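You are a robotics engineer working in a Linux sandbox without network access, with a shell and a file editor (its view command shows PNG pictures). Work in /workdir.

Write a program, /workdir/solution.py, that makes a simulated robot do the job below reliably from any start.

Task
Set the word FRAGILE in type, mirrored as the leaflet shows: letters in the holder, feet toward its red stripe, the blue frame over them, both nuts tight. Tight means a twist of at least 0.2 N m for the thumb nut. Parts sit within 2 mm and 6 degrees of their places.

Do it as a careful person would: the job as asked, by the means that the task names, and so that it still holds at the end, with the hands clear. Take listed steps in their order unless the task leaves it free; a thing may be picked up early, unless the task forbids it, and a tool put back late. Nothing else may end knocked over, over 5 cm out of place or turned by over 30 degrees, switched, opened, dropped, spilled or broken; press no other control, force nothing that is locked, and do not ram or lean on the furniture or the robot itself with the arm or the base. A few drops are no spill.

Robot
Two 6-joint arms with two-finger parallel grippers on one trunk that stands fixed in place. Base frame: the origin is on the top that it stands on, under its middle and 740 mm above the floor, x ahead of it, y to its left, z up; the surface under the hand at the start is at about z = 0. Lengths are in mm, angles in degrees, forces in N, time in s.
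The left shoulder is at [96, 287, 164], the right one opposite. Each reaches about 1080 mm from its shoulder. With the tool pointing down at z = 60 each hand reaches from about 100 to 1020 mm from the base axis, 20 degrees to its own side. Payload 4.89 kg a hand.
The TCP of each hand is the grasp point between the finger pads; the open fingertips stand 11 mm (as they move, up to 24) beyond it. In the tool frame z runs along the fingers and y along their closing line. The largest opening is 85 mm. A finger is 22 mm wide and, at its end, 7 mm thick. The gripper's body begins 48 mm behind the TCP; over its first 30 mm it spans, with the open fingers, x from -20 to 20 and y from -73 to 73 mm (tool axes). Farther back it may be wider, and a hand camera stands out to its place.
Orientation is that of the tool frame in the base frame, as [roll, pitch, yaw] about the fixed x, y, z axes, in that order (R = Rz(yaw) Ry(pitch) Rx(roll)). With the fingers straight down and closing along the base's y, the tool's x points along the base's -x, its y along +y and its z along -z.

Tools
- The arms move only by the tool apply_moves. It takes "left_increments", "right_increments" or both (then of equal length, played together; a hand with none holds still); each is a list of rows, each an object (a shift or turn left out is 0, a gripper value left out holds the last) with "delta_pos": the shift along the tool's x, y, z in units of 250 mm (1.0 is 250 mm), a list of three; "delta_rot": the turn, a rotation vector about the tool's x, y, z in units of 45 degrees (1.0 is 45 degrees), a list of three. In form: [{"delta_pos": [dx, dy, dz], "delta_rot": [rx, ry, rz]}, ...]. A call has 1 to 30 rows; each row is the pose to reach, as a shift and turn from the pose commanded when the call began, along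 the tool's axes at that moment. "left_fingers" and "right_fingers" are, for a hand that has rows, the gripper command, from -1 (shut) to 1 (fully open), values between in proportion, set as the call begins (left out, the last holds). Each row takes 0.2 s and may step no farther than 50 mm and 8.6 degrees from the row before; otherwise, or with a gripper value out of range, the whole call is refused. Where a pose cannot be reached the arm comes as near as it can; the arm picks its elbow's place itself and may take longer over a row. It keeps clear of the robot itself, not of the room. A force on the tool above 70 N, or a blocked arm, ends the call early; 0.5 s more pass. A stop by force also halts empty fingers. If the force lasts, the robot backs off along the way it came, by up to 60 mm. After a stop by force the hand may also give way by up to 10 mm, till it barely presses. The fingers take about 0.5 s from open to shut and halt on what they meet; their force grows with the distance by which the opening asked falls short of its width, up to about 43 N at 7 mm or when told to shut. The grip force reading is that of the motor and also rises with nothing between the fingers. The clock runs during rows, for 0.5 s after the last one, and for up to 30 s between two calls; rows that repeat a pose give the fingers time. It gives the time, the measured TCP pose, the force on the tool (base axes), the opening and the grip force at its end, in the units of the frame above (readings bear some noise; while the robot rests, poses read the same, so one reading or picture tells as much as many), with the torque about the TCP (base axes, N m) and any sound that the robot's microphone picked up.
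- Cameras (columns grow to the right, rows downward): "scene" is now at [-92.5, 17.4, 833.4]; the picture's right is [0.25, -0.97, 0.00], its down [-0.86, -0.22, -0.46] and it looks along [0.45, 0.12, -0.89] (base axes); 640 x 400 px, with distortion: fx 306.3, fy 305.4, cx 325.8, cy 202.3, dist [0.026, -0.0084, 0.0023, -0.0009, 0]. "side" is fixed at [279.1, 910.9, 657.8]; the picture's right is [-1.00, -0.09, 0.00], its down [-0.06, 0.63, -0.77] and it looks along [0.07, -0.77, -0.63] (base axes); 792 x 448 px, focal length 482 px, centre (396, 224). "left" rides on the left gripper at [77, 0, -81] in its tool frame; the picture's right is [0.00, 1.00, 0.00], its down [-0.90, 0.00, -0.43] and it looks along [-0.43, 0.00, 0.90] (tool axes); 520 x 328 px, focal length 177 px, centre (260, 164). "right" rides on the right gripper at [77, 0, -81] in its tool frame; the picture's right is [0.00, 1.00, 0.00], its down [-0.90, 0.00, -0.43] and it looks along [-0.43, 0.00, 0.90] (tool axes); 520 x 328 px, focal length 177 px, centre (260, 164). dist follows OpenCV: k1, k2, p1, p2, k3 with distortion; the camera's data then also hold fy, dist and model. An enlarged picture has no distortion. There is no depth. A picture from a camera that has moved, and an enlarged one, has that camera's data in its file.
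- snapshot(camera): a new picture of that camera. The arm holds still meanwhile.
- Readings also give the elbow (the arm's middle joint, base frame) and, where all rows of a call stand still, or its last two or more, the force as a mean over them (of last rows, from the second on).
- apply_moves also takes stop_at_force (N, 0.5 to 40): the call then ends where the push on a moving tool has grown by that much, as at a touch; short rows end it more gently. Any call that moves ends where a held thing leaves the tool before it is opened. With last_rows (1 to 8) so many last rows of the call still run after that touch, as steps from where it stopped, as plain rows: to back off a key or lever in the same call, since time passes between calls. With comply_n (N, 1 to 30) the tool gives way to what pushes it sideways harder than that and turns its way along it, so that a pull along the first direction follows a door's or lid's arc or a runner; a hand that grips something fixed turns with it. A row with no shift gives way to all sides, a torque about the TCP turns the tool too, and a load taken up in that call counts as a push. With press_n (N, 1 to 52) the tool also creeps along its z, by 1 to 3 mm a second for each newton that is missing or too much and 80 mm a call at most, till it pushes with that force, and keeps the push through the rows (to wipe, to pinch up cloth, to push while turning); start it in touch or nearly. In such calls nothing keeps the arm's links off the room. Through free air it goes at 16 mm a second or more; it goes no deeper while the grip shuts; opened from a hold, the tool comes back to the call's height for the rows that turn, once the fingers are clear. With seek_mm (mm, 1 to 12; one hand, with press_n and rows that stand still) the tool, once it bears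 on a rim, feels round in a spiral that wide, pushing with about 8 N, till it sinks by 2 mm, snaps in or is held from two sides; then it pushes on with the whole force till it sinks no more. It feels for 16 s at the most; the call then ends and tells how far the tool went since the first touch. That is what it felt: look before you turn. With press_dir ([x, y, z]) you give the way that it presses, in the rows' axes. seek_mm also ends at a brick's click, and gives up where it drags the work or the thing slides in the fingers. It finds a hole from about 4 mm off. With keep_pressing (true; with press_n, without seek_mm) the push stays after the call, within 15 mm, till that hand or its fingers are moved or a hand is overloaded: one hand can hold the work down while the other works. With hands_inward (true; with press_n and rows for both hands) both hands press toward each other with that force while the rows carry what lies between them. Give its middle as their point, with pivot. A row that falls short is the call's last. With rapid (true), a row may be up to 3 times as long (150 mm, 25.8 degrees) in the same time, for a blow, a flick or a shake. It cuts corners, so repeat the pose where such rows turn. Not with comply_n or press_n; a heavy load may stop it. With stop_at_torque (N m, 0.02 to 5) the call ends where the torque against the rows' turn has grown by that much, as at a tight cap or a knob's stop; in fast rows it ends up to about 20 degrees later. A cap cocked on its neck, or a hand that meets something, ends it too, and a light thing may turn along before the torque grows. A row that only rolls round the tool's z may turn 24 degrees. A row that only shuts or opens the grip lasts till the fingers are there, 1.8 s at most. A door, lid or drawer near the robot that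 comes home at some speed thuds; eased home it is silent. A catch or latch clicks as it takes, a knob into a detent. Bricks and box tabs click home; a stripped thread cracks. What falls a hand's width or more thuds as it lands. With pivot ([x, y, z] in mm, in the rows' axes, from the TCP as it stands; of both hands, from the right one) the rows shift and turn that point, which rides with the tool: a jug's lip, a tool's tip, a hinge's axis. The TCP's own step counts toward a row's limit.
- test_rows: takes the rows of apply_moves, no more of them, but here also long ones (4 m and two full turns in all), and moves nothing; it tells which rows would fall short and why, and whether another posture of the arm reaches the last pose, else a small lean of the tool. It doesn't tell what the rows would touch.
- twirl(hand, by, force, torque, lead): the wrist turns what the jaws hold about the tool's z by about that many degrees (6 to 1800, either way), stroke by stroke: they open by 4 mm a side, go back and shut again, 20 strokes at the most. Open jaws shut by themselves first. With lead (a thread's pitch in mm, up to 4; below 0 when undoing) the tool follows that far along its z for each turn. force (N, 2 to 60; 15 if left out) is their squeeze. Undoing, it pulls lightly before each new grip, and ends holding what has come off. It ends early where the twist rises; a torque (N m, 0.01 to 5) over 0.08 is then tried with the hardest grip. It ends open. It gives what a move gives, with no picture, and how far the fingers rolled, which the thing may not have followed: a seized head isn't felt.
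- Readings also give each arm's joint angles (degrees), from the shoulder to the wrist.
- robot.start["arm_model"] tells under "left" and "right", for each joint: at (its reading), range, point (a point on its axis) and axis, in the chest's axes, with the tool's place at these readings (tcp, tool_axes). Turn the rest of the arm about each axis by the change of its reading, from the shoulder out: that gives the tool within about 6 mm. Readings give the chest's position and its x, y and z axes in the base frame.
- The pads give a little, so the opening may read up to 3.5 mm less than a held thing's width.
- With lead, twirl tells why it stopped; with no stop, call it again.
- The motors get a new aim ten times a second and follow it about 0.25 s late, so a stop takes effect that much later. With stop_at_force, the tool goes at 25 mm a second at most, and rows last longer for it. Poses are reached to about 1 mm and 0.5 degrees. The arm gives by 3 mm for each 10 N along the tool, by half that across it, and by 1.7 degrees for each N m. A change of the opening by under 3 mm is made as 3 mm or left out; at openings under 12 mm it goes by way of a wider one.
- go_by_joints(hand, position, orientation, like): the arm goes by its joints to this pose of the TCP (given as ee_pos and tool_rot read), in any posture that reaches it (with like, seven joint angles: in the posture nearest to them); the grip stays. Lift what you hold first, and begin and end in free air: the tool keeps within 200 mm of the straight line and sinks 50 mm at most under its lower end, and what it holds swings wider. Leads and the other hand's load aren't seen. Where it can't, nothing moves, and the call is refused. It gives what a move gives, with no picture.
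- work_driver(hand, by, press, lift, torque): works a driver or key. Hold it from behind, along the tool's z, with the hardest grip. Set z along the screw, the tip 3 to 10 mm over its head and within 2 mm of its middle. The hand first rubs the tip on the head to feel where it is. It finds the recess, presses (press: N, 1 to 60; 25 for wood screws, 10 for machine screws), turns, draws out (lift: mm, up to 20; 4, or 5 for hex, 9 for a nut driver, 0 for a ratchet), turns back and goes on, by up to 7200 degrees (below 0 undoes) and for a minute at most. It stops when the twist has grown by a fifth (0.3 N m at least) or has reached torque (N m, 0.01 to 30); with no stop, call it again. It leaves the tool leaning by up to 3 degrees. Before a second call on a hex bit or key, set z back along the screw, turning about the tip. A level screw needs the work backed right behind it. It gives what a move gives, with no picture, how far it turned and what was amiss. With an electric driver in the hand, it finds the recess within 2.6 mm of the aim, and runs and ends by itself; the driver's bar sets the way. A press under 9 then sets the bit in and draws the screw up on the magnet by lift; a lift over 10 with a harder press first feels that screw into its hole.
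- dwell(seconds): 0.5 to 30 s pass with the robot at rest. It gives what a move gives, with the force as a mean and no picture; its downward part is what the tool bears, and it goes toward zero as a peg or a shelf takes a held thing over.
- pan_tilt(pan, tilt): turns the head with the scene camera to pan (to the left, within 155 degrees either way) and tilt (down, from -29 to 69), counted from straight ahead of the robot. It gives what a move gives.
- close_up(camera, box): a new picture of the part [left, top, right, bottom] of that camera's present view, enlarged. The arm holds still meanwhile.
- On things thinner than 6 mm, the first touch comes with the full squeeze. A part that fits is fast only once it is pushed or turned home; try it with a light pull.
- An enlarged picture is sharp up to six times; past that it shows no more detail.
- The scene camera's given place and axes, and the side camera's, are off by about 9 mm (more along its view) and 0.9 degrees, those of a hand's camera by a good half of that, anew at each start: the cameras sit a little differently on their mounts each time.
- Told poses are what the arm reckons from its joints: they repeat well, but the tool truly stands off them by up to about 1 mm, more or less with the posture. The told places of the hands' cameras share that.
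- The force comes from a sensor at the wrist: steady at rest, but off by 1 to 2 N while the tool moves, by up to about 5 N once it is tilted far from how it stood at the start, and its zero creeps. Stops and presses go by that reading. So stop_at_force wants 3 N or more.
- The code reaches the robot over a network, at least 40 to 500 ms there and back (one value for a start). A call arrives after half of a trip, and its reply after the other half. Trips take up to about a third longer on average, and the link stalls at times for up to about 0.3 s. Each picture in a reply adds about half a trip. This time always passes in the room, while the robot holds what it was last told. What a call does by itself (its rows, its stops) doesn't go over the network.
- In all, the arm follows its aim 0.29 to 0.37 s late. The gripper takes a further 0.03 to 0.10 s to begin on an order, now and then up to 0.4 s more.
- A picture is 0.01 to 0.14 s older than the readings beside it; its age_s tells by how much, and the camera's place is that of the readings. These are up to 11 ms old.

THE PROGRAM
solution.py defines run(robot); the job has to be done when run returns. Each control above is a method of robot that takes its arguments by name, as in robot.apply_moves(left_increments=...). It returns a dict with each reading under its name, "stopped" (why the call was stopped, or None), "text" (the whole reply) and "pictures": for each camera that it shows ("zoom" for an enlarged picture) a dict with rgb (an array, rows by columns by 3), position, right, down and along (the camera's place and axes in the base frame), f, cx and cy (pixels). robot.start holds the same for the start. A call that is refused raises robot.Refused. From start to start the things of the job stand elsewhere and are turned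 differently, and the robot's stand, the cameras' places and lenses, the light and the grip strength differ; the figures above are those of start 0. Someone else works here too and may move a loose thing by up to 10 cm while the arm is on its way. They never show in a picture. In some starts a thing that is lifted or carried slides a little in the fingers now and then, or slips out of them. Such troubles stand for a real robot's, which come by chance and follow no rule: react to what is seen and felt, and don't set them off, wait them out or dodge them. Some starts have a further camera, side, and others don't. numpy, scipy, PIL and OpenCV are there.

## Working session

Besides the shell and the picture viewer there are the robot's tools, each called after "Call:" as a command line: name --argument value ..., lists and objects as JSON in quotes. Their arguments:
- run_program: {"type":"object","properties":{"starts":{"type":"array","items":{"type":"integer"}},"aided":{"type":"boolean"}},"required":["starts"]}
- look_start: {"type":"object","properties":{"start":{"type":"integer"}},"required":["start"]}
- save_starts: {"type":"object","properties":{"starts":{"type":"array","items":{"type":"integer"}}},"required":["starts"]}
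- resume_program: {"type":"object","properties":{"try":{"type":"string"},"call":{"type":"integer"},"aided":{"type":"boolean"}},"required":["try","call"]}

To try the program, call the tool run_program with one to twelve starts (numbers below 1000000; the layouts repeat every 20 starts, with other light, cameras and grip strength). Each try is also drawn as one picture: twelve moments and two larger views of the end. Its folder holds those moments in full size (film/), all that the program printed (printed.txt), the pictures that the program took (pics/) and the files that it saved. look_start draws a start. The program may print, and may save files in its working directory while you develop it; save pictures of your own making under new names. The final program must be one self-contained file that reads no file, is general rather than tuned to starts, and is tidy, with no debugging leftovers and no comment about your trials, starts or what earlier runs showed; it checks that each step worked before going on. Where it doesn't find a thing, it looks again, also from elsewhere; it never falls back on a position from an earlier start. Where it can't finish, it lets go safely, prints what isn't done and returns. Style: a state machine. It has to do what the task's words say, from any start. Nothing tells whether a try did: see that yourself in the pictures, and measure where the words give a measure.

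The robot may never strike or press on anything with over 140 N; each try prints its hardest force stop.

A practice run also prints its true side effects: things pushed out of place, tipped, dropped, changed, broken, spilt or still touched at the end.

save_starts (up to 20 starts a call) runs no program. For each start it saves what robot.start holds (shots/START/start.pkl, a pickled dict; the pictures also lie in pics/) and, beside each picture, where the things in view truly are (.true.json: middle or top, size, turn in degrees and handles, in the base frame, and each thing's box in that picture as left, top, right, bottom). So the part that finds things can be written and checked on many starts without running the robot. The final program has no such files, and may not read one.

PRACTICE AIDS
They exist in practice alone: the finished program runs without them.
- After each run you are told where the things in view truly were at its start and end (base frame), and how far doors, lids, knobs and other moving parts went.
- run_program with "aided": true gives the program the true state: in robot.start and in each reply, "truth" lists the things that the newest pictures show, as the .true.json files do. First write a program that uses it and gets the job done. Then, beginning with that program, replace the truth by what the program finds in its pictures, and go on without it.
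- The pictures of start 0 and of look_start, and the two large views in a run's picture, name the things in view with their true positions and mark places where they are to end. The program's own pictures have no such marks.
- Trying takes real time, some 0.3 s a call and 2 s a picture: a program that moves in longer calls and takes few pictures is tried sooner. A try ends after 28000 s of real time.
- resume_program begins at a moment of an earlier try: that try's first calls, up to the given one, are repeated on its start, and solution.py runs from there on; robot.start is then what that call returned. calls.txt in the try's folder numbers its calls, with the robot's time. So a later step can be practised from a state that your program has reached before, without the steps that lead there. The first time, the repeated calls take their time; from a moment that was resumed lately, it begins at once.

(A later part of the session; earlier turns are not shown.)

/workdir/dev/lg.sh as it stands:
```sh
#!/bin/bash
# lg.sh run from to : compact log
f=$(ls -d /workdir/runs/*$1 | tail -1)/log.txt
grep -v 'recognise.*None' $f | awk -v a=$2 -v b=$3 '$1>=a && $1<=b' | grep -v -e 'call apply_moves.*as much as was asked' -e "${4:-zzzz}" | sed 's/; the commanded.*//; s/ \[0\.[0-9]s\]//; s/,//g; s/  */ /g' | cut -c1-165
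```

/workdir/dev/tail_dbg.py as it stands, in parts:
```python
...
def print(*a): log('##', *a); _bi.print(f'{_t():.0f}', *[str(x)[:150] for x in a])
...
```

Call:
run_program --starts '[201,203,204,206,207,209,211,214]' --aided true

```text
start 201: the program ran to its end; ended at 1429 s after 1067 calls; force stops 0; side effects: none; picture: runs/026_start201/film.png
truly, at the start (base frame, mm): type holder middle [389.0, 22.0, 20.0], turned -72.0 degrees; letter g type middle [272.0, 30.0, 18.0], turned -31.0 degrees; letter e type middle [434.0, 427.0, 22.0], turned 19.0 degrees; letter i type middle [373.0, 371.0, 24.0], turned -30.0 degrees; letter r type middle [360.0, 298.0, 24.0], turned 142.0 degrees; letter f type middle [289.0, 462.0, 18.0], turned -83.0 degrees; letter l type middle [531.0, 332.0, 18.0], turned 34.0 degrees; letter a type middle [347.0, 196.0, 10.0], turned 111.0 degrees; clamp frame middle [378.0, -185.0, 22.0], turned 0.0 degrees; thumb nut middle [338.0, -270.0, 13.0], turned 90.0 degrees; thumb nut middle [412.0, -248.0, 13.0], turned -61.0 degrees; type leaflet middle [623.0, 40.0, 133.0], turned -90.0 degrees; letter p type middle [426.0, 263.0, 24.0], turned -87.0 degrees; type board middle [365.0, 320.0, 3.0], turned -89.0 degrees; letter t type middle [304.0, 377.0, 24.0], turned -92.0 degrees; clamp board middle [378.0, -225.0, 9.0], turned -90.0 degrees
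truly, at the end (base frame, mm): type holder middle [389.0, 22.0, 20.0], turned -72.0 degrees; letter g type middle [389.0, 21.0, 32.0], turned -73.0 degrees; letter e type middle [368.0, 90.0, 32.0], turned -73.0 degrees; letter i type middle [382.0, 45.0, 32.0], turned -72.0 degrees; letter r type middle [404.0, -24.0, 32.0], turned -72.0 degrees; letter f type middle [411.0, -47.0, 32.0], turned -72.0 degrees; letter l type middle [374.0, 67.0, 32.0], turned -73.0 degrees; letter a type middle [396.0, -1.0, 32.0], turned -72.0 degrees; clamp frame middle [416.0, 30.0, 34.0], turned 114.0 degrees; thumb nut middle [338.0, -270.0, 13.0], turned 90.0 degrees; thumb nut middle [286.0, -72.0, 12.0], turned -51.0 degrees
218 CARRY: the right arm stopped: stopped in row 4 (right hand): the held thing left the tool; the commanded pose is now the measured one
310 CARRY: practice drop of I at [375.1, 331.0, 114.3, 143.3, 173.5]
648 CARRY: practice drop of frame at [386.2, -30.7, 99.5, 78.9, 171.9]
724 CARRY: practice drop of frame at [389.7, 23.0, 99.6, -72.6, 162.4]
893 SEARCH: no part that can be taken was found for: frame
1020 SEARCH: no part that can be taken was found for: frame
1187 SEARCH: no part that can be taken was found for: frame
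1228 INSPECT: the frame isn't where it was seen
1418 SEARCH: no part that can be taken was found for: frame
1418 Giving up. Not done: frame, first nut, second nut.

start 203: the program ran to its end; ended at 2139 s after 1353 calls; force stops 0; side effects: none; picture: runs/026_start203/film.png
truly, at the start (base frame, mm): type holder middle [243.0, -5.0, 20.0], turned 5.0 degrees; letter g type middle [362.0, 77.0, 18.0], turned 21.0 degrees; letter e type middle [387.0, 263.0, 22.0], turned -135.0 degrees; letter i type middle [268.0, 313.0, 24.0], turned -17.0 degrees; letter r type middle [236.0, 256.0, 24.0], turned 142.0 degrees; letter f type middle [161.0, 99.0, 18.0], turned -42.0 degrees; letter l type middle [493.0, 286.0, 18.0], turned 75.0 degrees; letter a type middle [136.0, 162.0, 18.0], turned -38.0 degrees; clamp frame middle [275.0, -235.0, 22.0], turned -1.0 degrees; thumb nut middle [277.0, -294.0, 13.0], turned -120.0 degrees; thumb nut middle [292.0, -345.0, 13.0], turned 131.0 degrees; type leaflet middle [523.0, -13.0, 133.0], turned -91.0 degrees; letter p type middle [338.0, 207.0, 24.0], turned -88.0 degrees; type board middle [278.0, 265.0, 3.0], turned -90.0 degrees; clamp board middle [274.0, -275.0, 9.0], turned -91.0 degrees; letter t type middle [218.0, 323.0, 24.0], turned -93.0 degrees
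truly, at the end (base frame, mm): type holder middle [243.0, -5.0, 20.0], turned 5.0 degrees; letter g type middle [357.0, 57.0, 15.0], turned -131.0 degrees; letter e type middle [172.0, -12.0, 32.0], turned 5.0 degrees; letter i type middle [220.0, -7.0, 32.0], turned 5.0 degrees; letter r type middle [291.0, 0.0, 32.0], turned 5.0 degrees; letter f type middle [315.0, 2.0, 32.0], turned 5.0 degrees; letter l type middle [196.0, -9.0, 32.0], turned 5.0 degrees; letter a type middle [267.0, -2.0, 32.0], turned 6.0 degrees; clamp frame middle [275.0, -235.0, 22.0], turned -1.0 degrees; thumb nut middle [340.0, -120.0, 12.0], turned -106.0 degrees; thumb nut middle [292.0, -345.0, 13.0], turned 131.0 degrees
197 CARRY: practice drop of G at [302.4, 36.0, 113.9, -167.3, 162.3]
666 INSPECT: the letter isn't where it was seen
837 INSPECT: the letter isn't where it was seen
1046 INSPECT: the letter isn't where it was seen
1205 INSPECT: the letter isn't where it was seen
1450 SEARCH: no part that can be taken was found for: G
1650 APPROACH: the letter isn't where it was seen
1908 SEARCH: no part that can be taken was found for: G
2126 INSPECT: the letter isn't where it was seen
2126 Giving up. Not done: G, frame, first nut, second nut.

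start 204: the program ran to its end; ended at 1329 s after 888 calls; force stops 0; side effects: none; picture: runs/026_start204/film.png
truly, at the start (base frame, mm): type holder middle [259.0, -21.0, 20.0], turned -89.0 degrees; letter g type middle [257.0, 159.0, 22.0], turned 132.0 degrees; letter e type middle [275.0, 439.0, 18.0], turned 19.0 degrees; letter i type middle [278.0, 323.0, 24.0], turned -85.0 degrees; letter r type middle [278.0, 265.0, 24.0], turned -92.0 degrees; letter f type middle [173.0, -83.0, 18.0], turned 50.0 degrees; letter l type middle [95.0, 105.0, 18.0], turned -7.0 degrees; letter a type middle [336.0, 106.0, 18.0], turned -110.0 degrees; clamp frame middle [278.0, -235.0, 22.0], turned 0.0 degrees; thumb nut middle [271.0, -359.0, 13.0], turned -23.0 degrees; thumb nut middle [318.0, -320.0, 13.0], turned 90.0 degrees; type leaflet middle [523.0, -10.0, 133.0], turned -90.0 degrees; letter p type middle [338.0, 207.0, 24.0], turned -88.0 degrees; type board middle [278.0, 265.0, 3.0], turned -90.0 degrees; clamp board middle [278.0, -275.0, 9.0], turned -90.0 degrees; letter t type middle [218.0, 323.0, 24.0], turned -93.0 degrees
truly, at the end (base frame, mm): type holder middle [259.0, -21.0, 20.0], turned -89.0 degrees; letter g type middle [259.0, -22.0, 32.0], turned -89.0 degrees; letter e type middle [258.0, 51.0, 32.0], turned -90.0 degrees; letter i type middle [258.0, 3.0, 32.0], turned -89.0 degrees; letter r type middle [259.0, -69.0, 32.0], turned -89.0 degrees; letter f type middle [259.0, -93.0, 32.0], turned -89.0 degrees; letter l type middle [258.0, 27.0, 32.0], turned -90.0 degrees; letter a type middle [259.0, -46.0, 32.0], turned -89.0 degrees; clamp frame middle [259.0, -21.0, 27.0], turned -90.0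 degrees; thumb nut middle [258.0, 102.0, 44.0], turned 52.0 degrees; thumb nut middle [260.0, -144.0, 44.0], turned 121.0 degrees
194 CARRY: practice drop of I at [275.2, 284.1, 113.7, -85.1, 171.4]
252 INSPECT: the R isn't where it was seen
620 CARRY: practice drop of frame at [261.5, -60.4, 99.4, -103.8, 179.7]
791 CARRY: practice drop of frame at [269.1, -143.1, 99.5, 38.1, 176.3]
965 retry frame
974 retry frame
983 retry frame
993 INSERT: the frame stops 6 mm above its place
1096 retry frame
1108 retry frame
1145 CARRY: practice drop of nut at [294.6, -249.7, 103.0, 148.5, 175.6]
1329 FRAGILE is set, framed and clamped.

start 206: the program ran to its end; ended at 1109 s after 789 calls; force stops 0; side effects: none; picture: runs/026_start206/film.png
truly, at the start (base frame, mm): type holder middle [380.0, -24.0, 20.0], turned 87.0 degrees; letter g type middle [321.0, 394.0, 10.0], turned -85.0 degrees; letter e type middle [122.0, 140.0, 18.0], turned 48.0 degrees; letter i type middle [378.0, 323.0, 24.0], turned -85.0 degrees; letter r type middle [375.0, 253.0, 24.0], turned -109.0 degrees; letter f type middle [468.0, 264.0, 24.0], turned 180.0 degrees; letter l type middle [582.0, 265.0, 18.0], turned -104.0 degrees; letter a type middle [234.0, 134.0, 18.0], turned 100.0 degrees; clamp frame middle [358.0, -236.0, 22.0], turned -2.0 degrees; thumb nut middle [346.0, -311.0, 13.0], turned 41.0 degrees; thumb nut middle [395.0, -346.0, 13.0], turned 87.0 degrees; letter p type middle [438.0, 207.0, 24.0], turned -88.0 degrees; type leaflet middle [611.0, -20.0, 133.0], turned -92.0 degrees; type board middle [378.0, 265.0, 3.0], turned -90.0 degrees; letter t type middle [318.0, 323.0, 24.0], turned -93.0 degrees; clamp board middle [356.0,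 -276.0, 9.0], turned -92.0 degrees
truly, at the end (base frame, mm): type holder middle [380.0, -24.0, 20.0], turned 87.0 degrees; letter g type middle [380.0, -25.0, 32.0], turned 87.0 degrees; letter e type middle [376.0, -96.0, 32.0], turned 87.0 degrees; letter i type middle [378.0, -48.0, 32.0], turned -93.0 degrees; letter r type middle [382.0, 24.0, 32.0], turned 87.0 degrees; letter f type middle [383.0, 47.0, 32.0], turned 87.0 degrees; letter l type middle [377.0, -72.0, 32.0], turned 87.0 degrees; letter a type middle [381.0, 0.0, 32.0], turned 87.0 degrees; clamp frame middle [380.0, -24.0, 27.0], turned -93.0 degrees; thumb nut middle [386.0, 98.0, 44.0], turned 86.0 degrees; thumb nut middle [373.0, -147.0, 44.0], turned 121.0 degrees
407 CARRY: practice drop of G at [388.5, 16.4, 114.4, -97.4, 164.1]
588 CARRY: practice drop of frame at [370.4, -117.9, 99.3, -130.2, 169.2]
750 CARRY: practice drop of frame at [367.9, -145.6, 99.9, -145.3, 176.7]
924 CARRY: practice drop of nut at [377.3, -187.4, 103.4, 156.7, 171.9]
1109 FRAGILE is set, framed and clamped.

start 207: the program ran to its end; ended at 1017 s after 672 calls; force stops 0; side effects: none; picture: runs/026_start207/film.png
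truly, at the start (base frame, mm): type holder middle [336.0, -67.0, 20.0], turned 108.0 degrees; letter g type middle [73.0, 133.0, 18.0], turned -134.0 degrees; letter e type middle [347.0, 375.0, 18.0], turned -150.0 degrees; letter i type middle [328.0, 273.0, 24.0], turned -85.0 degrees; letter r type middle [328.0, 215.0, 24.0], turned -92.0 degrees; letter f type middle [48.0, 202.0, 18.0], turned 96.0 degrees; letter l type middle [287.0, 402.0, 18.0], turned 14.0 degrees; letter a type middle [250.0, 224.0, 24.0], turned 92.0 degrees; clamp frame middle [328.0, -285.0, 22.0], turned 0.0 degrees; thumb nut middle [304.0, -399.0, 13.0], turned -87.0 degrees; thumb nut middle [357.0, -424.0, 7.0], turned 39.0 degrees; type leaflet middle [573.0, -60.0, 133.0], turned -90.0 degrees; letter p type middle [388.0, 157.0, 24.0], turned -88.0 degrees; clamp board middle [328.0, -325.0, 9.0], turned -90.0 degrees; type board middle [328.0, 215.0, 3.0], turned -90.0 degrees; mailer leaflet middle [569.0, 775.0, 133.0], turned -90.0 degrees
truly, at the end (base frame, mm): type holder middle [335.0, -67.0, 20.0], turned 108.0 degrees; letter g type middle [335.0, -67.0, 32.0], turned 108.0 degrees; letter e type middle [358.0, -135.0, 32.0], turned 108.0 degrees; letter i type middle [343.0, -90.0, 32.0], turned -72.0 degrees; letter r type middle [321.0, -21.0, 32.0], turned 108.0 degrees; letter f type middle [313.0, 2.0, 32.0], turned 108.0 degrees; letter l type middle [350.0, -113.0, 32.0], turned 108.0 degrees; letter a type middle [328.0, -44.0, 32.0], turned 108.0 degrees; clamp frame middle [335.0, -66.0, 27.0], turned 108.0 degrees; thumb nut middle [297.0, 50.0, 44.0], turned -38.0 degrees; thumb nut middle [374.0, -184.0, 44.0], turned 85.0 degrees
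71 APPROACH: the nut isn't where it was seen
322 CARRY: practice drop of E at [352.4, 127.7, 113.9, 166.5, 164.3]
451 CARRY: the left arm stopped: stopped in row 6 (left hand): the held thing left the tool; the commanded pose is now the measured one
684 CARRY: practice drop of frame at [332.8, -144.9, 99.3, -107.9, 178.2]
765 CARRY: practice drop of frame at [336.5, -66.8, 102.8, -72.0, 172.7]
831 CARRY: practice drop of nut at [315.0, -362.6, 103.7, -99.4, 166.5]
1017 FRAGILE is set, framed and clamped.

start 209: the program ran to its end; ended at 1431 s after 846 calls; force stops 0; side effects: none; picture: runs/026_start209/film.png
truly, at the start (base frame, mm): type holder middle [341.0, 6.0, 20.0], turned 172.0 degrees; letter g type middle [539.0, 242.0, 18.0], turned 4.0 degrees; letter e type middle [541.0, 331.0, 18.0], turned 80.0 degrees; letter i type middle [416.0, 314.0, 24.0], turned 139.0 degrees; letter r type middle [378.0, 265.0, 24.0], turned -92.0 degrees; letter f type middle [147.0, 46.0, 18.0], turned -131.0 degrees; letter l type middle [385.0, 111.0, 18.0], turned -65.0 degrees; letter a type middle [463.0, 89.0, 18.0], turned -61.0 degrees; clamp frame middle [369.0, -233.0, 22.0], turned -2.0 degrees; thumb nut middle [332.0, -288.0, 13.0], turned -98.0 degrees; thumb nut middle [399.0, -309.0, 13.0], turned -95.0 degrees; type leaflet middle [621.0, -16.0, 133.0], turned -92.0 degrees; clamp board middle [367.0, -273.0, 9.0], turned -92.0 degrees; letter p type middle [438.0, 207.0, 24.0], turned -88.0 degrees; type board middle [378.0, 265.0, 3.0], turned -90.0 degrees; letter t type middle [318.0, 323.0, 24.0], turned -93.0 degrees
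truly, at the end (base frame, mm): type holder middle [341.0, 6.0, 20.0], turned 172.0 degrees; letter g type middle [341.0, 6.0, 32.0], turned 172.0 degrees; letter e type middle [412.0, -4.0, 32.0], turned 171.0 degrees; letter i type middle [365.0, 3.0, 32.0], turned 172.0 degrees; letter r type middle [318.0, 8.0, 31.0], turned 172.0 degrees; letter f type middle [270.0, 17.0, 32.0], turned 172.0 degrees; letter l type middle [389.0, -1.0, 32.0], turned 172.0 degrees; letter a type middle [457.0, 85.0, 18.0], turned -62.0 degrees; clamp frame middle [360.0, -226.0, 22.0], turned 0.0 degrees; thumb nut middle [332.0, -288.0, 13.0], turned -98.0 degrees; thumb nut middle [400.0, -119.0, 12.0], turned -106.0 degrees
292 CARRY: practice drop of R at [312.3, 69.2, 114.5, -166.2, 174.5]
477 INSPECT: the letter isn't where it was seen
572 retry A
578 retry A
582 retry A
585 INSERT: the A stops 44 mm above its place
701 retry A
705 retry A
708 retry A
714 INSERT: the A stops 42 mm above its place
850 retry A
856 retry A
860 retry A
864 INSERT: the A stops 42 mm above its place
995 retry A
999 retry A
1003 retry A
1007 INSERT: the A stops 38 mm above its place
1115 retry A
1119 retry A
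1123 retry A
1127 INSERT: the A stops 37 mm above its place
1239 retry A
1245 retry A
1249 retry A
1253 INSERT: the A stops 36 mm above its place
1388 retry A
1392 retry A
1396 retry A
1400 INSERT: the A stops 36 mm above its place
1400 Giving up. Not done: R, A, frame, first nut, second nut.

start 211: the program ran to its end; ended at 679 s after 416 calls; force stops 0; side effects: none; picture: runs/026_start211/film.png
truly, at the start (base frame, mm): type holder middle [401.0, -14.0, 20.0], turned -78.0 degrees; letter g type middle [311.0, 124.0, 18.0], turned -11.0 degrees; letter e type middle [226.0, 272.0, 18.0], turned 64.0 degrees; letter i type middle [378.0, 323.0, 24.0], turned -85.0 degrees; letter r type middle [350.0, 241.0, 24.0], turned 121.0 degrees; letter f type middle [216.0, -33.0, 18.0], turned 179.0 degrees; letter l type middle [224.0, 206.0, 18.0], turned -72.0 degrees; letter a type middle [386.0, 399.0, 18.0], turned -47.0 degrees; clamp frame middle [374.0, -232.0, 22.0], turned 0.0 degrees; thumb nut middle [354.0, -320.0, 13.0], turned 90.0 degrees; thumb nut middle [415.0, -317.0, 13.0], turned 90.0 degrees; type leaflet middle [617.0, -5.0, 133.0], turned -89.0 degrees; letter p type middle [438.0, 207.0, 24.0], turned -88.0 degrees; type board middle [378.0, 265.0, 3.0], turned -90.0 degrees; clamp board middle [374.0, -272.0, 9.0], turned -90.0 degrees; letter t type middle [318.0, 323.0, 24.0], turned -93.0 degrees
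truly, at the end (base frame, mm): type holder middle [401.0, -14.0, 20.0], turned -78.0 degrees; letter g type middle [401.0, 84.0, 32.0], turned 12.0 degrees; letter e type middle [227.0, 372.0, 18.0], turned 57.0 degrees; letter i type middle [395.0, 10.0, 32.0], turned -78.0 degrees; letter r type middle [410.0, -61.0, 32.0], turned -78.0 degrees; letter f type middle [415.0, -84.0, 32.0], turned -78.0 degrees; letter l type middle [390.0, 33.0, 32.0], turned -78.0 degrees; letter a type middle [386.0, 399.0, 18.0], turned -47.0 degrees; clamp frame middle [374.0, -232.0, 22.0], turned 0.0 degrees; thumb nut middle [301.0, -120.0, 12.0], turned -15.0 degrees; thumb nut middle [415.0, -317.0, 13.0], turned 90.0 degrees; letter t type middle [318.0, 323.0, 24.0], turned -93.0 degrees; type board middle [378.0, 265.0, 3.0], turned -90.0 degrees; letter p type middle [438.0, 207.0, 24.0], turned -88.0 degrees
190 CARRY: practice drop of G at [370.3, 30.9, 114.4, 124.3, 167.4]
337 PICK: the fingers missed the E
512 retry E
517 retry E
521 retry E
526 INSERT: the E stops 31 mm above its place
641 retry E
646 retry E
651 retry E
656 INSERT: the E stops 30 mm above its place
671 SURVEY: the right arm stopped: it fell short
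672 SURVEY: the right arm stopped: it fell short
674 SURVEY: the right arm stopped: it fell short
676 SURVEY: the right arm stopped: it fell short
677 SURVEY: the right arm stopped: it fell short
677 Giving up. Not done: A, G, E, frame, first nut, second nut.
678 GIVE_UP: the right arm stopped: it fell short

start 214: the program ran to its end; ended at 1856 s after 1141 calls; force stops 0; side effects: none; picture: runs/026_start214/film.png
truly, at the start (base frame, mm): type holder middle [297.0, 88.0, 20.0], turned 19.0 degrees; letter g type middle [336.0, 228.0, 18.0], turned -63.0 degrees; letter e type middle [427.0, 378.0, 24.0], turned 151.0 degrees; letter i type middle [328.0, 423.0, 24.0], turned -85.0 degrees; letter r type middle [328.0, 365.0, 24.0], turned -92.0 degrees; letter f type middle [209.0, 221.0, 18.0], turned 98.0 degrees; letter l type middle [121.0, 200.0, 18.0], turned -83.0 degrees; letter a type middle [449.0, 528.0, 18.0], turned 61.0 degrees; clamp frame middle [314.0, -127.0, 22.0], turned -1.0 degrees; thumb nut middle [350.0, -250.0, 13.0], turned -122.0 degrees; thumb nut middle [340.0, -203.0, 13.0], turned -105.0 degrees; type leaflet middle [563.0, 93.0, 133.0], turned -91.0 degrees; clamp board middle [313.0, -167.0, 9.0], turned -91.0 degrees; letter t type middle [268.0, 423.0, 24.0], turned -93.0 degrees; mailer leaflet middle [569.0, 925.0, 133.0], turned -90.0 degrees; letter p type middle [388.0, 307.0, 24.0], turned -88.0 degrees
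truly, at the end (base frame, mm): type holder middle [297.0, 88.0, 20.0], turned 19.0 degrees; letter g type middle [297.0, 88.0, 32.0], turned 19.0 degrees; letter e type middle [212.0, 57.0, 29.0], turned -162.0 degrees; letter i type middle [274.0, 80.0, 32.0], turned -161.0 degrees; letter r type middle [342.0, 104.0, 32.0], turned 19.0 degrees; letter f type middle [365.0, 111.0, 32.0], turned 19.0 degrees; letter l type middle [252.0, 73.0, 32.0], turned 19.0 degrees; letter a type middle [320.0, 96.0, 32.0], turned 19.0 degrees; clamp frame middle [314.0, -127.0, 22.0], turned -1.0 degrees; thumb nut middle [350.0, -250.0, 13.0], turned -122.0 degrees; thumb nut middle [279.0, -300.0, 12.0], turned -46.0 degrees
188 CARRY: practice drop of E at [229.0, 65.5, 113.4, 19.1, 179.9]
263 INSPECT: the G isn't where it was seen
804 SEARCH: the right arm stopped: it fell short
1064 SEARCH: no part that can be taken was found for: E
1184 INSPECT: the letter isn't where it was seen
1460 SEARCH: no part that can be taken was found for: E
1720 SEARCH: no part that can be taken was found for: E
1723 SURVEY: the right arm stopped: it fell short
1841 INSPECT: the letter isn't where it was seen
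1841 Giving up. Not done: E, frame, first nut, second nut.
```

```bash
cd /workdir/dev; export OMP_NUM_THREADS=1; grep -l CRASH ../runs/026*/log.txt; rm -f /tmp/v/a.png; python - <<'E'
import cv2,glob,numpy as np
ims=[]
for s in (201,203,209,211,214):
    f=sorted(glob.glob(f'/workdir/runs/026_start{s}/film/*')); print(s,[x.split('/')[-1] for x in f][-4:])
E
for s in 201 203 209 211 214; do echo == $s; grep -n '##' ../runs/026_start$s/log.txt | head -4 | cut -c1-120; done
```

```text
201 ['08_884s.png', '09_1037s.png', '10_1279s.png', '11_1429s.png']
203 ['08_1195s.png', '09_1480s.png', '10_1822s.png', '11_2139s.png']
209 ['08_893s.png', '09_1047s.png', '10_1289s.png', '11_1431s.png']
211 ['08_335s.png', '09_456s.png', '10_564s.png', '11_679s.png']
214 ['08_1078s.png', '09_1330s.png', '10_1553s.png', '11_1856s.png']
== 201
164:  218.4 ## CARRY: the right arm stopped: stopped in row 4 (right hand): the held thing left the tool; the commanded 
215:  309.9 ## CARRY: practice drop of I at [375.1, 331.0, 114.3, 143.3, 173.5]
477:  647.9 ## CARRY: practice drop of frame at [386.2, -30.7, 99.5, 78.9, 171.9]
521:  723.7 ## CARRY: practice drop of frame at [389.7, 23.0, 99.6, -72.6, 162.4]
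== 203
116:  197.2 ## CARRY: practice drop of G at [302.4, 36.0, 113.9, -167.3, 162.3]
447:  665.8 ## INSPECT: the letter isn't where it was seen
541:  836.7 ## INSPECT: the letter isn't where it was seen
673: 1046.3 ## INSPECT: the letter isn't where it was seen
== 209
195:  292.1 ## CARRY: practice drop of R at [312.3, 69.2, 114.5, -166.2, 174.5]
296:  476.6 ## INSPECT: the letter isn't where it was seen
352:  571.8 ## retry A
361:  577.8 ## retry A
== 211
105:  190.0 ## CARRY: practice drop of G at [370.3, 30.9, 114.4, 124.3, 167.4]
222:  337.1 ## PICK: the fingers missed the E
346:  512.1 ## retry E
353:  516.7 ## retry E
== 214
111:  188.0 ## CARRY: practice drop of E at [229.0, 65.5, 113.4, 19.1, 179.9]
157:  263.4 ## INSPECT: the G isn't where it was seen
529:  804.1 ## SEARCH: the right arm stopped: it fell short
712: 1064.5 ## SEARCH: no part that can be taken was found for: E
```

```bash
cd /workdir/dev; ./lg.sh 026_start203 195 700 'set_fingers' | grep -v -e 'feel' -e see_held -e 'find_holder' -e travel -e INSERT -e CARRY -e ALIGN -e CHECK -e PICK| cut -c1-140 | head -120
```

```text
 197.2 RECOVER G
 197.2 SURVEY G
 210.5 TAKE_STOCK G
 236.6 agree_on_holder [([244.0 -4.2 -0.2 5.3 0.1] 0.74) ([243.3 -5.8 0.0 5.4 0.1] 0.75)] [1.8s]
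 236.6 holder_views [72 73] [243.7 -5.0 0.0 5.4 0.0] [2.1s]
 236.6 seated F [72 73] False sh 0.13
 236.6 seated R [72 73] False sh 0.23
 236.6 seated A [72 73] False sh 0.26
 236.6 seated G [72 73] False sh 0.36
 236.6 seated I [72 73] False sh 0.30
 236.6 seated L [72 73] False sh 0.18
 236.6 seated E [72 73] False sh 0.15
 236.6 recognise v69 [ 287. -342. 3.] -> nut [290.4 -344.6 6.0 8.8 0.0] sh 0.87 ev 60
 236.6 recognise v65 [ 334. -119. 3.] -> nut [344.1 -121.1 15.5 73.4 89.7] sh 0.92 ev 54
 236.6 recognise v58 [262. 306. 3.] -> I [269.5 314.6 6.0 -16.9 0.1] sh 0.83 ev 153
 236.6 recognise v56 [484. 277. 3.] -> L [494.5 287.1 -0.0 75.1 0.1] sh 0.78 ev 128
 236.6 recognise v58 [217. 314. 3.] -> T [219.3 324.7 6.0 -93.1 0.1] sh 0.79 ev 146
 236.6 recognise v57 [381. 258. 3.] -> E [385.8 266.2 1.0 -135.1 15.6] sh 0.76 ev 135
 236.6 recognise v61 [344. 55. 3.] -> letter [344.4 68.4 19.0 49.0 104.3] sh 0.84 ev 96 [1.0s]
 236.6 recognise v57 [330. 203. 3.] -> P [339.1 207.5 6.0 -88.2 0.1] sh 0.79 ev 156
 236.6 recognise v58 [230. 250. 3.] -> R [237.5 257.8 4.4 142.2 0.9] sh 0.82 ev 158
 236.6 recognise v63 [129. 152. 3.] -> A [136.4 162.0 0.0 -38.2 0.0] sh 0.82 ev 134
 236.6 recognise v62 [150. 88. 3.] -> F [159.8 98.6 6.0 -42.0 0.2] sh 0.82 ev 184
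 236.6 CHOOSE G
 236.6 best F left F cost 1.8 w 24.8 grasp [159.8 98.5 44.2 138.0 179.8] goal [315.3 1.7 14.0 5.4 0.0]
 236.6 INSPECT 
 252.9 recognise v74 [160. 99. 3.] -> F [160.7 98.9 -0.1 -42.0 0.0] sh 0.82 ev 144
 252.9 APPROACH 
 252.9 best F left F cost 1.7 w 24.8 grasp [160.7 98.9 38.1 138.0 180.0] goal [315.3 1.7 14.0 5.4 0.0]
 259.2 refit [74 75] F [160.7 98.9 -0.1 -42.0 0.0] -> F [160.6 100.0 0.1 -42.2 0.2] sh 0.82 ev 150
 259.2 refit [74 75] A [136.4 162.0 0.0 -38.2 0.0] -> A [135.4 162.1 0.0 -37.8 0.1] sh 0.84 ev 109
 259.2 best F left F cost 1.3 w 24.8 grasp [160.8 100.0 38.2 137.8 179.8] goal [315.3 1.7 14.0 5.4 0.0]
 281.9 seated F [78] [72.5 -0.4 13.8 0.2 0.1] sh 0.83
 281.9 CHOOSE F
 281.9 best L left L cost 2.3 w 24.8 grasp [494.5 287.0 38.1 75.1 179.9] goal [195.0 -9.0 14.0 5.3 0.0]
 281.9 INSPECT 
 285.3 recognise v79 [494. 287. 3.] -> L [492.8 286.4 -0.1 75.9 0.0] sh 0.84 ev 123
 285.3 APPROACH 
 285.3 best L left L cost 2.0 w 24.8 grasp [492.8 286.3 38.1 75.9 180.0] goal [195.0 -9.0 14.0 5.3 0.0]
 290.8 refit [79 80] L [492.8 286.4 -0.1 75.9 0.0] -> L [493.6 286.4 0.0 75.4 0.1] sh 0.85 ev 157
 290.8 best L left L cost 1.7 w 24.8 grasp [493.6 286.4 38.2 75.4 179.9] goal [195.0 -9.0 14.0 5.3 0.0]
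 313.6 seated L [83] [-48.7 -0.1 13.1 0.1 0.4] sh 0.82
 313.6 CHOOSE L
 313.6 best E left E cost 2.7 w 24.8 grasp [396.1 265.6 37.8 44.9 164.4] goal [172.8 -11.8 14.0 5.4 0.0]
 313.6 INSPECT 
 319.1 recognise v84 [391. 266. 3.] -> E [382.5 263.7 3.5 -135.0 15.1] sh 0.86 ev 143
 319.1 APPROACH 
 319.1 best E left E cost 2.9 w 24.8 grasp [392.4 263.3 40.3 -135.0 164.9] goal [172.8 -11.8 14.0 5.4 0.0]
 325.0 refit [84 85] E [382.5 263.7 3.5 -135.0 15.1] -> E [381.5 262.9 5.3 -135.4 15.5] sh 0.83 ev 174
 325.0 refit [84 85] P [339.1 207.5 6.0 -88.2 0.1] -> P [337.4 206.5 6.1 -87.9 0.2] sh 0.77 ev 47
 325.0 best E left E cost 2.5 w 24.8 grasp [391.8 263.1 42.0 -135.4 164.5] goal [172.8 -11.8 14.0 5.4 0.0]
 353.5 seated E [88] [-73.1 -0.2 12.9 -0.4 0.1] sh 0.80
 353.5 CHOOSE E
 353.5 best A right A cost 3.3 w 24.8 grasp [135.4 162.2 38.2 -37.8 179.9] goal [268.8 -2.8 14.0 5.4 0.0]
 353.5 INSPECT 
 381.1 recognise v89 [135. 162. 3.] -> A [136.5 162.4 0.0 -37.7 0.0] sh 0.81 ev 135
 381.1 APPROACH 
 381.1 best A right A cost 1.8 w 24.8 grasp [136.4 162.4 38.2 -37.7 180.0] goal [268.8 -2.8 14.0 5.4 0.0]
 387.1 refit [89 90] A [136.5 162.4 0.0 -37.7 0.0] -> A [135.4 161.8 0.0 -37.7 0.1] sh 0.81 ev 151
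 387.1 best A right A cost 1.5 w 24.8 grasp [135.4 161.7 38.2 -37.7 179.9] goal [268.8 -2.8 14.0 5.4 0.0]
 410.1 seated A [93] [23.5 -0.1 13.5 0.2 0.4] sh 0.78
 410.1 CHOOSE A
 410.1 best I right I cost 1.7 w 24.8 grasp [269.6 314.5 44.2 -16.9 179.9] goal [219.7 -7.4 14.0 5.4 0.0]
 410.1 INSPECT 
 415.1 recognise v94 [270. 315. 3.] -> I [268.8 313.6 5.9 -17.1 0.0] sh 0.82 ev 128
 415.1 APPROACH 
 415.1 best I right I cost 1.9 w 24.8 grasp [268.8 313.6 44.1 -17.1 180.0] goal [219.7 -7.4 14.0 5.4 0.0]
 420.8 refit [94 95] I [268.8 313.6 5.9 -17.1 0.0] -> I [268.1 312.7 6.0 -16.7 0.1] sh 0.79 ev 132
 420.8 refit [94 95] T [219.3 324.7 6.0 -93.1 0.1] -> T [218.1 322.6 6.1 -93.0 0.2] sh 0.83 ev 126
 420.8 refit [94 95] R [237.5 257.8 4.4 142.2 0.9] -> R [236.3 255.5 6.0 141.7 0.1] sh 0.80 ev 154
 420.8 best I right I cost 1.6 w 24.8 grasp [268.2 312.6 44.2 -16.7 179.9] goal [219.7 -7.4 14.0 5.4 0.0]
 442.2 seated I [97] [-24.5 0.1 13.4 0.0 0.1] sh 0.77
 442.2 CHOOSE I
 442.2 best R right R cost 2.0 w 24.8 grasp [236.4 255.6 44.2 -38.3 179.9] goal [291.6 -0.7 14.0 5.5 0.0]
 442.2 INSPECT 
 448.0 recognise v98 [236. 256. 3.] -> R [237.0 256.6 6.0 141.6 0.0] sh 0.82 ev 159
 448.0 APPROACH 
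 448.0 best R right R cost 2.2 w 24.8 grasp [237.0 256.6 44.1 -38.4 180.0] goal [291.6 -0.7 14.0 5.5 0.0]
 454.0 refit [98 99] R [237.0 256.6 6.0 141.6 0.0] -> R [236.2 256.1 6.0 142.1 0.1] sh 0.82 ev 162
 454.0 refit [98 99] T [218.1 322.6 6.1 -93.0 0.2] -> T [218.0 323.6 6.0 -93.4 0.1] sh 0.85 ev 56
 454.0 best R right R cost 1.8 w 24.8 grasp [236.1 256.1 44.2 -37.9 179.9] goal [291.6 -0.7 14.0 5.5 0.0]
 479.2 seated R [102] [47.9 -0.1 14.1 0.0 0.2] sh 0.79
 479.2 CHOOSE R
 479.2 SEARCH 
 479.2 INSPECT 
 483.7 recognise v103 [356. 58. 3.] -> letter [344.4 69.1 18.5 48.7 103.5] sh 0.86 ev 98 [1.1s]
 487.6 refit [103 104] letter [344.4 69.1 18.5 48.7 103.5] -> letter [344.4 68.1 19.1 48.0 102.7] sh 0.78 ev 93
 487.6 APPROACH 
 487.6 CHOOSE 
 487.6 SEARCH 
 509.6 CHOOSE 
 509.6 SEARCH 
 514.3 CHOOSE 
 514.3 SEARCH 
 522.7 CHOOSE 
 522.7 SEARCH 
 525.9 CHOOSE 
 525.9 SEARCH 
 531.2 CHOOSE 
 531.2 SEARCH 
 535.4 CHOOSE 
 535.4 SEARCH 
 541.8 test_rows 11 left hand would fall short: row 3 4 5 6 7 8 9 10 11 (row 3: the arm would meet the robot's body; short by 28.0 mm and 7.
 579.5 CHOOSE 
 579.5 SEARCH 
 596.8 CHOOSE 
 596.8 SEARCH 
 605.4 CHOOSE 
 605.4 SEARCH 
 614.7 CHOOSE 
 614.7 SEARCH 
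 618.5 CHOOSE 
 618.5 SEARCH 
 623.6 CHOOSE 
 623.6 SEARCH 
 629.0 CHOOSE 
 629.0 SEARCH 
 632.5 CHOOSE 
 632.5 SEARCH 
 637.8 CHOOSE 
```

```bash
cd /workdir/dev; export OMP_NUM_THREADS=1; rm -f /tmp/v/a.png; for s in 209 211 214; do echo == $s; awk '/practice drop/{f=1} f' ../runs/026_start$s/log.txt | grep -e recognise -e seated -e '##' -e holder_views -e 'refit.*letter' | head -48 | sed 's/,//g' | cut -c1-125; done
```

```text
== 209
  292.1 ## CARRY: practice drop of R at [312.3 69.2 114.5 -166.2 174.5]
  333.9    holder_views [85 86] [340.1 5.8 0.0 171.6 0.0] [4.2s]
  333.9    seated F [85 86] [72.6 -0.2 14.1 0.1 1.0] sh 0.73 [0.1s]
  333.9    seated R [85 86] False sh 0.29 [0.1s]
  333.9    seated A [85 86] False sh 0.24 [0.1s]
  333.9    seated G [85 86] False sh 0.34 [0.1s]
  333.9    seated I [85 86] [-24.0 -0.1 14.2 -0.3 0.4] sh 0.73 [0.1s]
  333.9    seated L [85 86] [-47.8 0.4 14.2 -0.5 0.4] sh 0.73 [0.1s]
  333.9    seated E [85 86] False sh 0.20 [0.1s]
  333.9    recognise v82 [ 326. -285.    3.] -> nut [332.9 -289.5 0.1 -6.3 0.0] sh 0.86 ev 60 [0.5s]
  333.9    recognise v78 [ 392. -117.    3.] -> nut [404.1 -120.8 13.0 160.1 90.0] sh 0.84 ev 54 [0.5s]
  333.9    recognise v65 [544. 661.   3.] -> None [0.7s]
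  333.9    recognise v69 [533. 322.   3.] -> E [541.9 330.4 -0.2 80.1 0.1] sh 0.76 ev 143 [0.4s]
  333.9    recognise v73 [429. 203.   3.] -> P [441.5 207.8 -0.0 -88.2 0.0] sh 0.74 ev 141 [0.4s]
  333.9    recognise v69 [527. 234.   3.] -> G [539.7 241.3 -0.0 3.6 0.0] sh 0.75 ev 148 [0.4s]
  333.9    recognise v70 [314. 314.   3.] -> T [321.1 324.7 -0.0 -92.9 0.0] sh 0.79 ev 136 [0.3s]
  333.9    recognise v73 [449.  84.   3.] -> A [462.2 88.4 -0.1 -60.7 0.1] sh 0.77 ev 141 [0.4s]
  333.9    recognise v77 [ 453. -266.    3.] -> None [0.9s]
  333.9    recognise v79 [ 257. -194.    3.] -> None [1.1s]
  333.9    recognise v74 [299.   5.  17.] -> letter [305.3 21.1 25.7 -167.6 93.3] sh 0.83 ev 99 [0.9s]
  333.9    recognise v77 [ 431. -227.    3.] -> None [1.1s]
  333.9    recognise v78 [ 296. -229.    3.] -> None [1.0s]
  333.9    recognise v78 [ 312. -229.    3.] -> None [1.0s]
  333.9    recognise v78 [ 351. -229.    3.] -> None [0.9s]
  333.9    recognise v79 [ 250. -260.    3.] -> None [1.0s]
  353.9    recognise v87 [540. 241.   3.] -> G [538.7 240.5 -0.1 3.5 0.1] sh 0.88 ev 170 [0.6s]
  386.0    seated G [90] [0.7 -0.1 13.8 -0.1 0.4] sh 0.79 [0.0s]
  412.7    recognise v92 [542. 330.   3.] -> E [541.9 330.8 -0.2 80.5 0.1] sh 0.87 ev 184 [0.6s]
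  444.7    seated E [96] [-71.8 -0.0 13.7 -0.3 0.4] sh 0.84 [0.0s]
  457.7    recognise v97 [313.   6.  17.] -> None [0.9s]
  465.9    recognise v98 [313.   6.  17.] -> letter [291.0 0.1 30.2 31.6 77.5] sh 0.64 ev 61 [1.0s]
  476.6    refit [98 99] letter [291.0 0.1 30.2 31.6 77.5] -> None [0.0s]
  476.6 ## INSPECT: the letter isn't where it was seen
  523.8    holder_views [120 121] [340.2 5.9 0.0 171.6 0.0] [6.0s]
  523.8    seated F [120 121] [72.7 -0.2 14.1 0.1 0.8] sh 0.73 [0.1s]
  523.8    seated R [120 121] False sh 0.32 [0.1s]
  523.8    seated A [120 121] False sh 0.26 [0.1s]
  523.8    seated G [120 121] [0.8 -0.1 14.0 -0.1 0.4] sh 0.77 [0.1s]
  523.8    seated I [120 121] [-24.0 -0.1 14.0 -0.1 0.3] sh 0.74 [0.1s]
  523.8    seated L [120 121] [-47.7 0.3 14.1 -0.3 0.3] sh 0.74 [0.1s]
  523.8    seated E [120 121] [-71.8 0.2 14.1 -0.2 0.1] sh 0.77 [0.1s]
  523.8    recognise v117 [ 326. -285.    3.] -> nut [333.1 -289.7 0.1 -6.0 0.0] sh 0.84 ev 58 [0.4s]
  523.8    recognise v113 [ 392. -117.    3.] -> nut [403.0 -120.5 15.4 78.1 90.9] sh 0.91 ev 52 [0.4s]
  523.8    recognise v100 [542. 661.   3.] -> None [0.7s]
  523.8    recognise v108 [429. 201.   3.] -> P [441.4 208.0 -0.1 -88.3 0.0] sh 0.75 ev 143 [0.4s]
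  523.8    recognise v105 [314. 314.   3.] -> T [320.5 324.8 -0.0 -93.0 0.0] sh 0.79 ev 137 [0.3s]
  523.8    recognise v108 [449.  84.   3.] -> A [462.3 88.6 -0.1 -60.7 0.1] sh 0.77 ev 142 [0.3s]
  523.8    recognise v112 [ 453. -266.    3.] -> None [0.8s]
== 211
  190.0 ## CARRY: practice drop of G at [370.3 30.9 114.4 124.3 167.4]
  233.5    holder_views [70 71] [399.5 -14.6 0.0 -77.9 0.0] [2.1s]
  233.5    seated F [70 71] False sh 0.23 [0.1s]
  233.5    seated R [70 71] False sh 0.25 [0.1s]
  233.5    seated A [70 71] False sh 0.33 [0.1s]
  233.5    seated G [70 71] False sh 0.32 [0.1s]
  233.5    seated I [70 71] False sh 0.22 [0.1s]
  233.5    seated L [70 71] False sh 0.22 [0.1s]
  233.5    seated E [70 71] False sh 0.20 [0.0s]
  233.5    recognise v67 [ 408. -316.    3.] -> nut [413.2 -318.1 6.1 0.2 0.0] sh 0.86 ev 60 [0.5s]
  233.5    recognise v50 [543. 662.   3.] -> None [0.7s]
  233.5    recognise v55 [367. 317.   3.] -> I [380.7 324.5 0.0 94.7 0.1] sh 0.79 ev 130 [0.3s]
  233.5    recognise v54 [426. 203.   3.] -> P [440.6 207.5 0.1 -88.3 0.0] sh 0.78 ev 153 [0.4s]
  233.5    recognise v55 [342. 235.   3.] -> R [349.4 240.5 6.0 120.2 0.0] sh 0.77 ev 141 [0.4s]
  233.5    recognise v55 [312. 315.   3.] -> T [317.6 322.6 6.0 -93.2 0.0] sh 0.82 ev 153 [0.3s]
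  233.5    recognise v56 [219. 262.   3.] -> E [225.2 272.1 -0.0 64.3 0.1] sh 0.86 ev 201 [0.4s]
  233.5    recognise v55 [375. 389.   3.] -> A [384.9 398.3 -0.0 -47.5 0.0] sh 0.77 ev 117 [0.3s]
  233.5    recognise v63 [ 291. -117.    3.] -> nut [297.8 -127.3 13.0 -14.8 90.0] sh 0.85 ev 34 [0.4s]
  233.5    recognise v60 [207. -33.   3.] -> F [215.6 -33.5 0.0 178.3 0.1] sh 0.83 ev 159 [0.4s]
  233.5    recognise v56 [213. 199.   3.] -> L [223.2 205.4 -0.0 -71.5 0.0] sh 0.81 ev 123 [0.3s]
  233.5    recognise v62 [ 459. -199.    3.] -> None [0.8s]
  233.5    recognise v58 [418.  73.   3.] -> None [0.9s]
  233.5    recognise v64 [ 262. -201.    3.] -> None [1.0s]
  233.5    recognise v63 [ 391. -199.    3.] -> None [0.8s]
  233.5    recognise v62 [ 447. -234.    3.] -> None [0.8s]
  233.5    recognise v59 [392.  71.  17.] -> None [0.8s]
  233.5    recognise v63 [ 312. -238.    3.] -> None [1.1s]
  233.5    recognise v63 [ 350. -238.    3.] -> None [1.0s]
  233.5    recognise v63 [377. -82.   3.] -> None [0.9s]
  233.5    recognise v63 [371. -56.   3.] -> None [1.0s]
  233.5    recognise v59 [352.  33.   3.] -> None [1.0s]
  233.5    recognise v64 [ 232. -236.    3.] -> None [1.0s]
  233.5    recognise v64 [ 254. -269.    3.] -> None [1.0s]
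  256.4    recognise v72 [223. 205.   3.] -> L [223.3 203.9 -0.1 -71.5 0.0] sh 0.84 ev 144 [0.5s]
  284.5    seated L [75] [-48.4 -0.0 12.7 0.1 0.2] sh 0.81 [0.0s]
  288.7    recognise v76 [381. 325.   3.] -> I [377.0 321.5 5.9 -84.9 0.0] sh 0.84 ev 132 [0.6s]
  318.9    seated I [80] [-24.2 -0.1 12.7 -0.1 0.1] sh 0.78 [0.0s]
  322.5    recognise v81 [225. 271.   3.] -> E [224.5 270.7 0.0 64.3 0.0] sh 0.87 ev 180 [0.6s]
  337.1 ## PICK: the fingers missed the E
  385.8    holder_views [103 104] [399.4 -14.8 0.0 -77.9 0.0] [3.1s]
  385.8    seated F [103 104] False sh 0.24 [0.1s]
  385.8    seated R [103 104] False sh 0.22 [0.1s]
  385.8    seated A [103 104] False sh 0.33 [0.1s]
  385.8    seated G [103 104] False sh 0.32 [0.1s]
  385.8    seated I [103 104] [-24.2 -0.1 14.3 -0.5 0.4] sh 0.73 [0.1s]
  385.8    seated L [103 104] [-48.3 -0.2 14.2 0.1 0.4] sh 0.72 [0.1s]
  385.8    seated E [103 104] False sh 0.18 [0.0s]
  385.8    recognise v100 [ 408. -316.    3.] -> nut [413.3 -318.7 6.1 -0.1 0.0] sh 0.86 ev 60 [0.5s]
== 214
  188.0 ## CARRY: practice drop of E at [229.0 65.5 113.4 19.1 179.9]
  233.7    holder_views [71 72] [296.8 89.0 0.0 19.0 0.0] [2.2s]
  233.7    seated F [71 72] False sh 0.14 [0.1s]
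  233.7    seated R [71 72] False sh 0.20 [0.1s]
  233.7    seated A [71 72] False sh 0.22 [0.1s]
  233.7    seated G [71 72] False sh 0.33 [0.1s]
  233.7    seated I [71 72] False sh 0.27 [0.1s]
  233.7    seated L [71 72] False sh 0.25 [0.1s]
  233.7    seated E [71 72] False sh 0.22 [0.1s]
  233.7    recognise v64 [ 347. -246.    3.] -> nut [350.0 -249.1 6.0 -2.3 0.0] sh 0.89 ev 60 [0.5s]
  233.7    recognise v53 [224. 623.   3.] -> None [0.9s]
  233.7    recognise v56 [320. 420.   3.] -> I [330.5 428.5 0.0 95.2 0.1] sh 0.78 ev 128 [0.3s]
  233.7    recognise v51 [439. 519.   3.] -> A [444.4 527.0 6.0 61.0 0.0] sh 0.81 ev 157 [0.4s]
  233.7    recognise v56 [380. 304.   3.] -> P [391.1 311.0 0.1 -88.1 0.0] sh 0.79 ev 147 [0.4s]
  233.7    recognise v53 [261. 418.   3.] -> T [267.4 425.3 6.0 -92.8 0.1] sh 0.78 ev 142 [0.3s]
  233.7    recognise v56 [322. 361.   3.] -> R [330.6 369.7 0.1 -92.0 0.1] sh 0.78 ev 148 [0.4s]
  233.7    recognise v68 [ 271. -291.    3.] -> nut [272.7 -302.3 15.4 -45.3 89.8] sh 0.89 ev 34 [0.5s]
  233.7    recognise v56 [324. 221.   3.] -> G [335.7 228.8 -0.0 -62.8 0.1] sh 0.81 ev 150 [0.4s]
  233.7    recognise v58 [115. 191.   3.] -> L [120.2 200.5 -0.0 -83.1 0.1] sh 0.86 ev 189 [0.4s]
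  233.7    recognise v57 [201. 215.   3.] -> F [208.8 222.2 -0.1 98.8 0.1] sh 0.85 ev 184 [0.4s]
  233.7    recognise v64 [ 402. -164.    3.] -> None [0.9s]
  233.7    recognise v65 [205. -92.   3.] -> None [0.9s]
  233.7    recognise v64 [ 298. -168.    3.] -> None [0.8s]
  233.7    recognise v65 [ 218. -170.    3.] -> None [0.8s]
  233.7    recognise v64 [ 386. -131.    3.] -> None [0.9s]
  233.7    recognise v65 [ 250. -129.    3.] -> None [0.9s]
  233.7    recognise v64 [ 302. -129.    3.] -> None [0.8s]
  233.7    recognise v61 [211.  59.  17.] -> letter [228.4 58.4 35.5 -10.5 115.0] sh 0.81 ev 81 [0.8s]
  233.7    recognise v65 [ 197. -160.    3.] -> None [1.0s]
  233.7    recognise v65 [ 173. -123.    3.] -> None [0.8s]
  233.7    recognise v63 [435. -98.   3.] -> None [0.9s]
  255.3    recognise v73 [336. 229.   3.] -> None [0.7s]
  263.4    recognise v74 [336. 229.   3.] -> None [1.0s]
  263.4 ## INSPECT: the G isn't where it was seen
  312.5    holder_views [95 96] [296.9 89.0 0.0 18.9 0.0] [2.2s]
  312.5    seated F [95 96] False sh 0.14 [0.1s]
  312.5    seated R [95 96] False sh 0.19 [0.1s]
  312.5    seated A [95 96] False sh 0.24 [0.1s]
  312.5    seated G [95 96] False sh 0.32 [0.1s]
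  312.5    seated I [95 96] False sh 0.28 [0.1s]
  312.5    seated L [95 96] False sh 0.24 [0.1s]
  312.5    seated E [95 96] False sh 0.22 [0.1s]
  312.5    recognise v88 [ 345. -246.    3.] -> nut [353.1 -250.9 0.1 24.2 0.0] sh 0.88 ev 60 [0.5s]
  312.5    recognise v77 [222. 621.   3.] -> None [0.9s]
  312.5    recognise v75 [439. 519.   3.] -> A [444.7 526.8 6.0 61.0 0.0] sh 0.81 ev 158 [0.4s]
  312.5    recognise v80 [320. 420.   3.] -> I [330.8 428.4 0.0 95.3 0.0] sh 0.78 ev 129 [0.3s]
  312.5    recognise v80 [380. 304.   3.] -> P [391.3 310.9 0.1 -88.2 0.0] sh 0.79 ev 146 [0.4s]
  312.5    recognise v77 [261. 418.   3.] -> T [267.7 425.3 6.0 -92.9 0.1] sh 0.79 ev 145 [0.4s]
```

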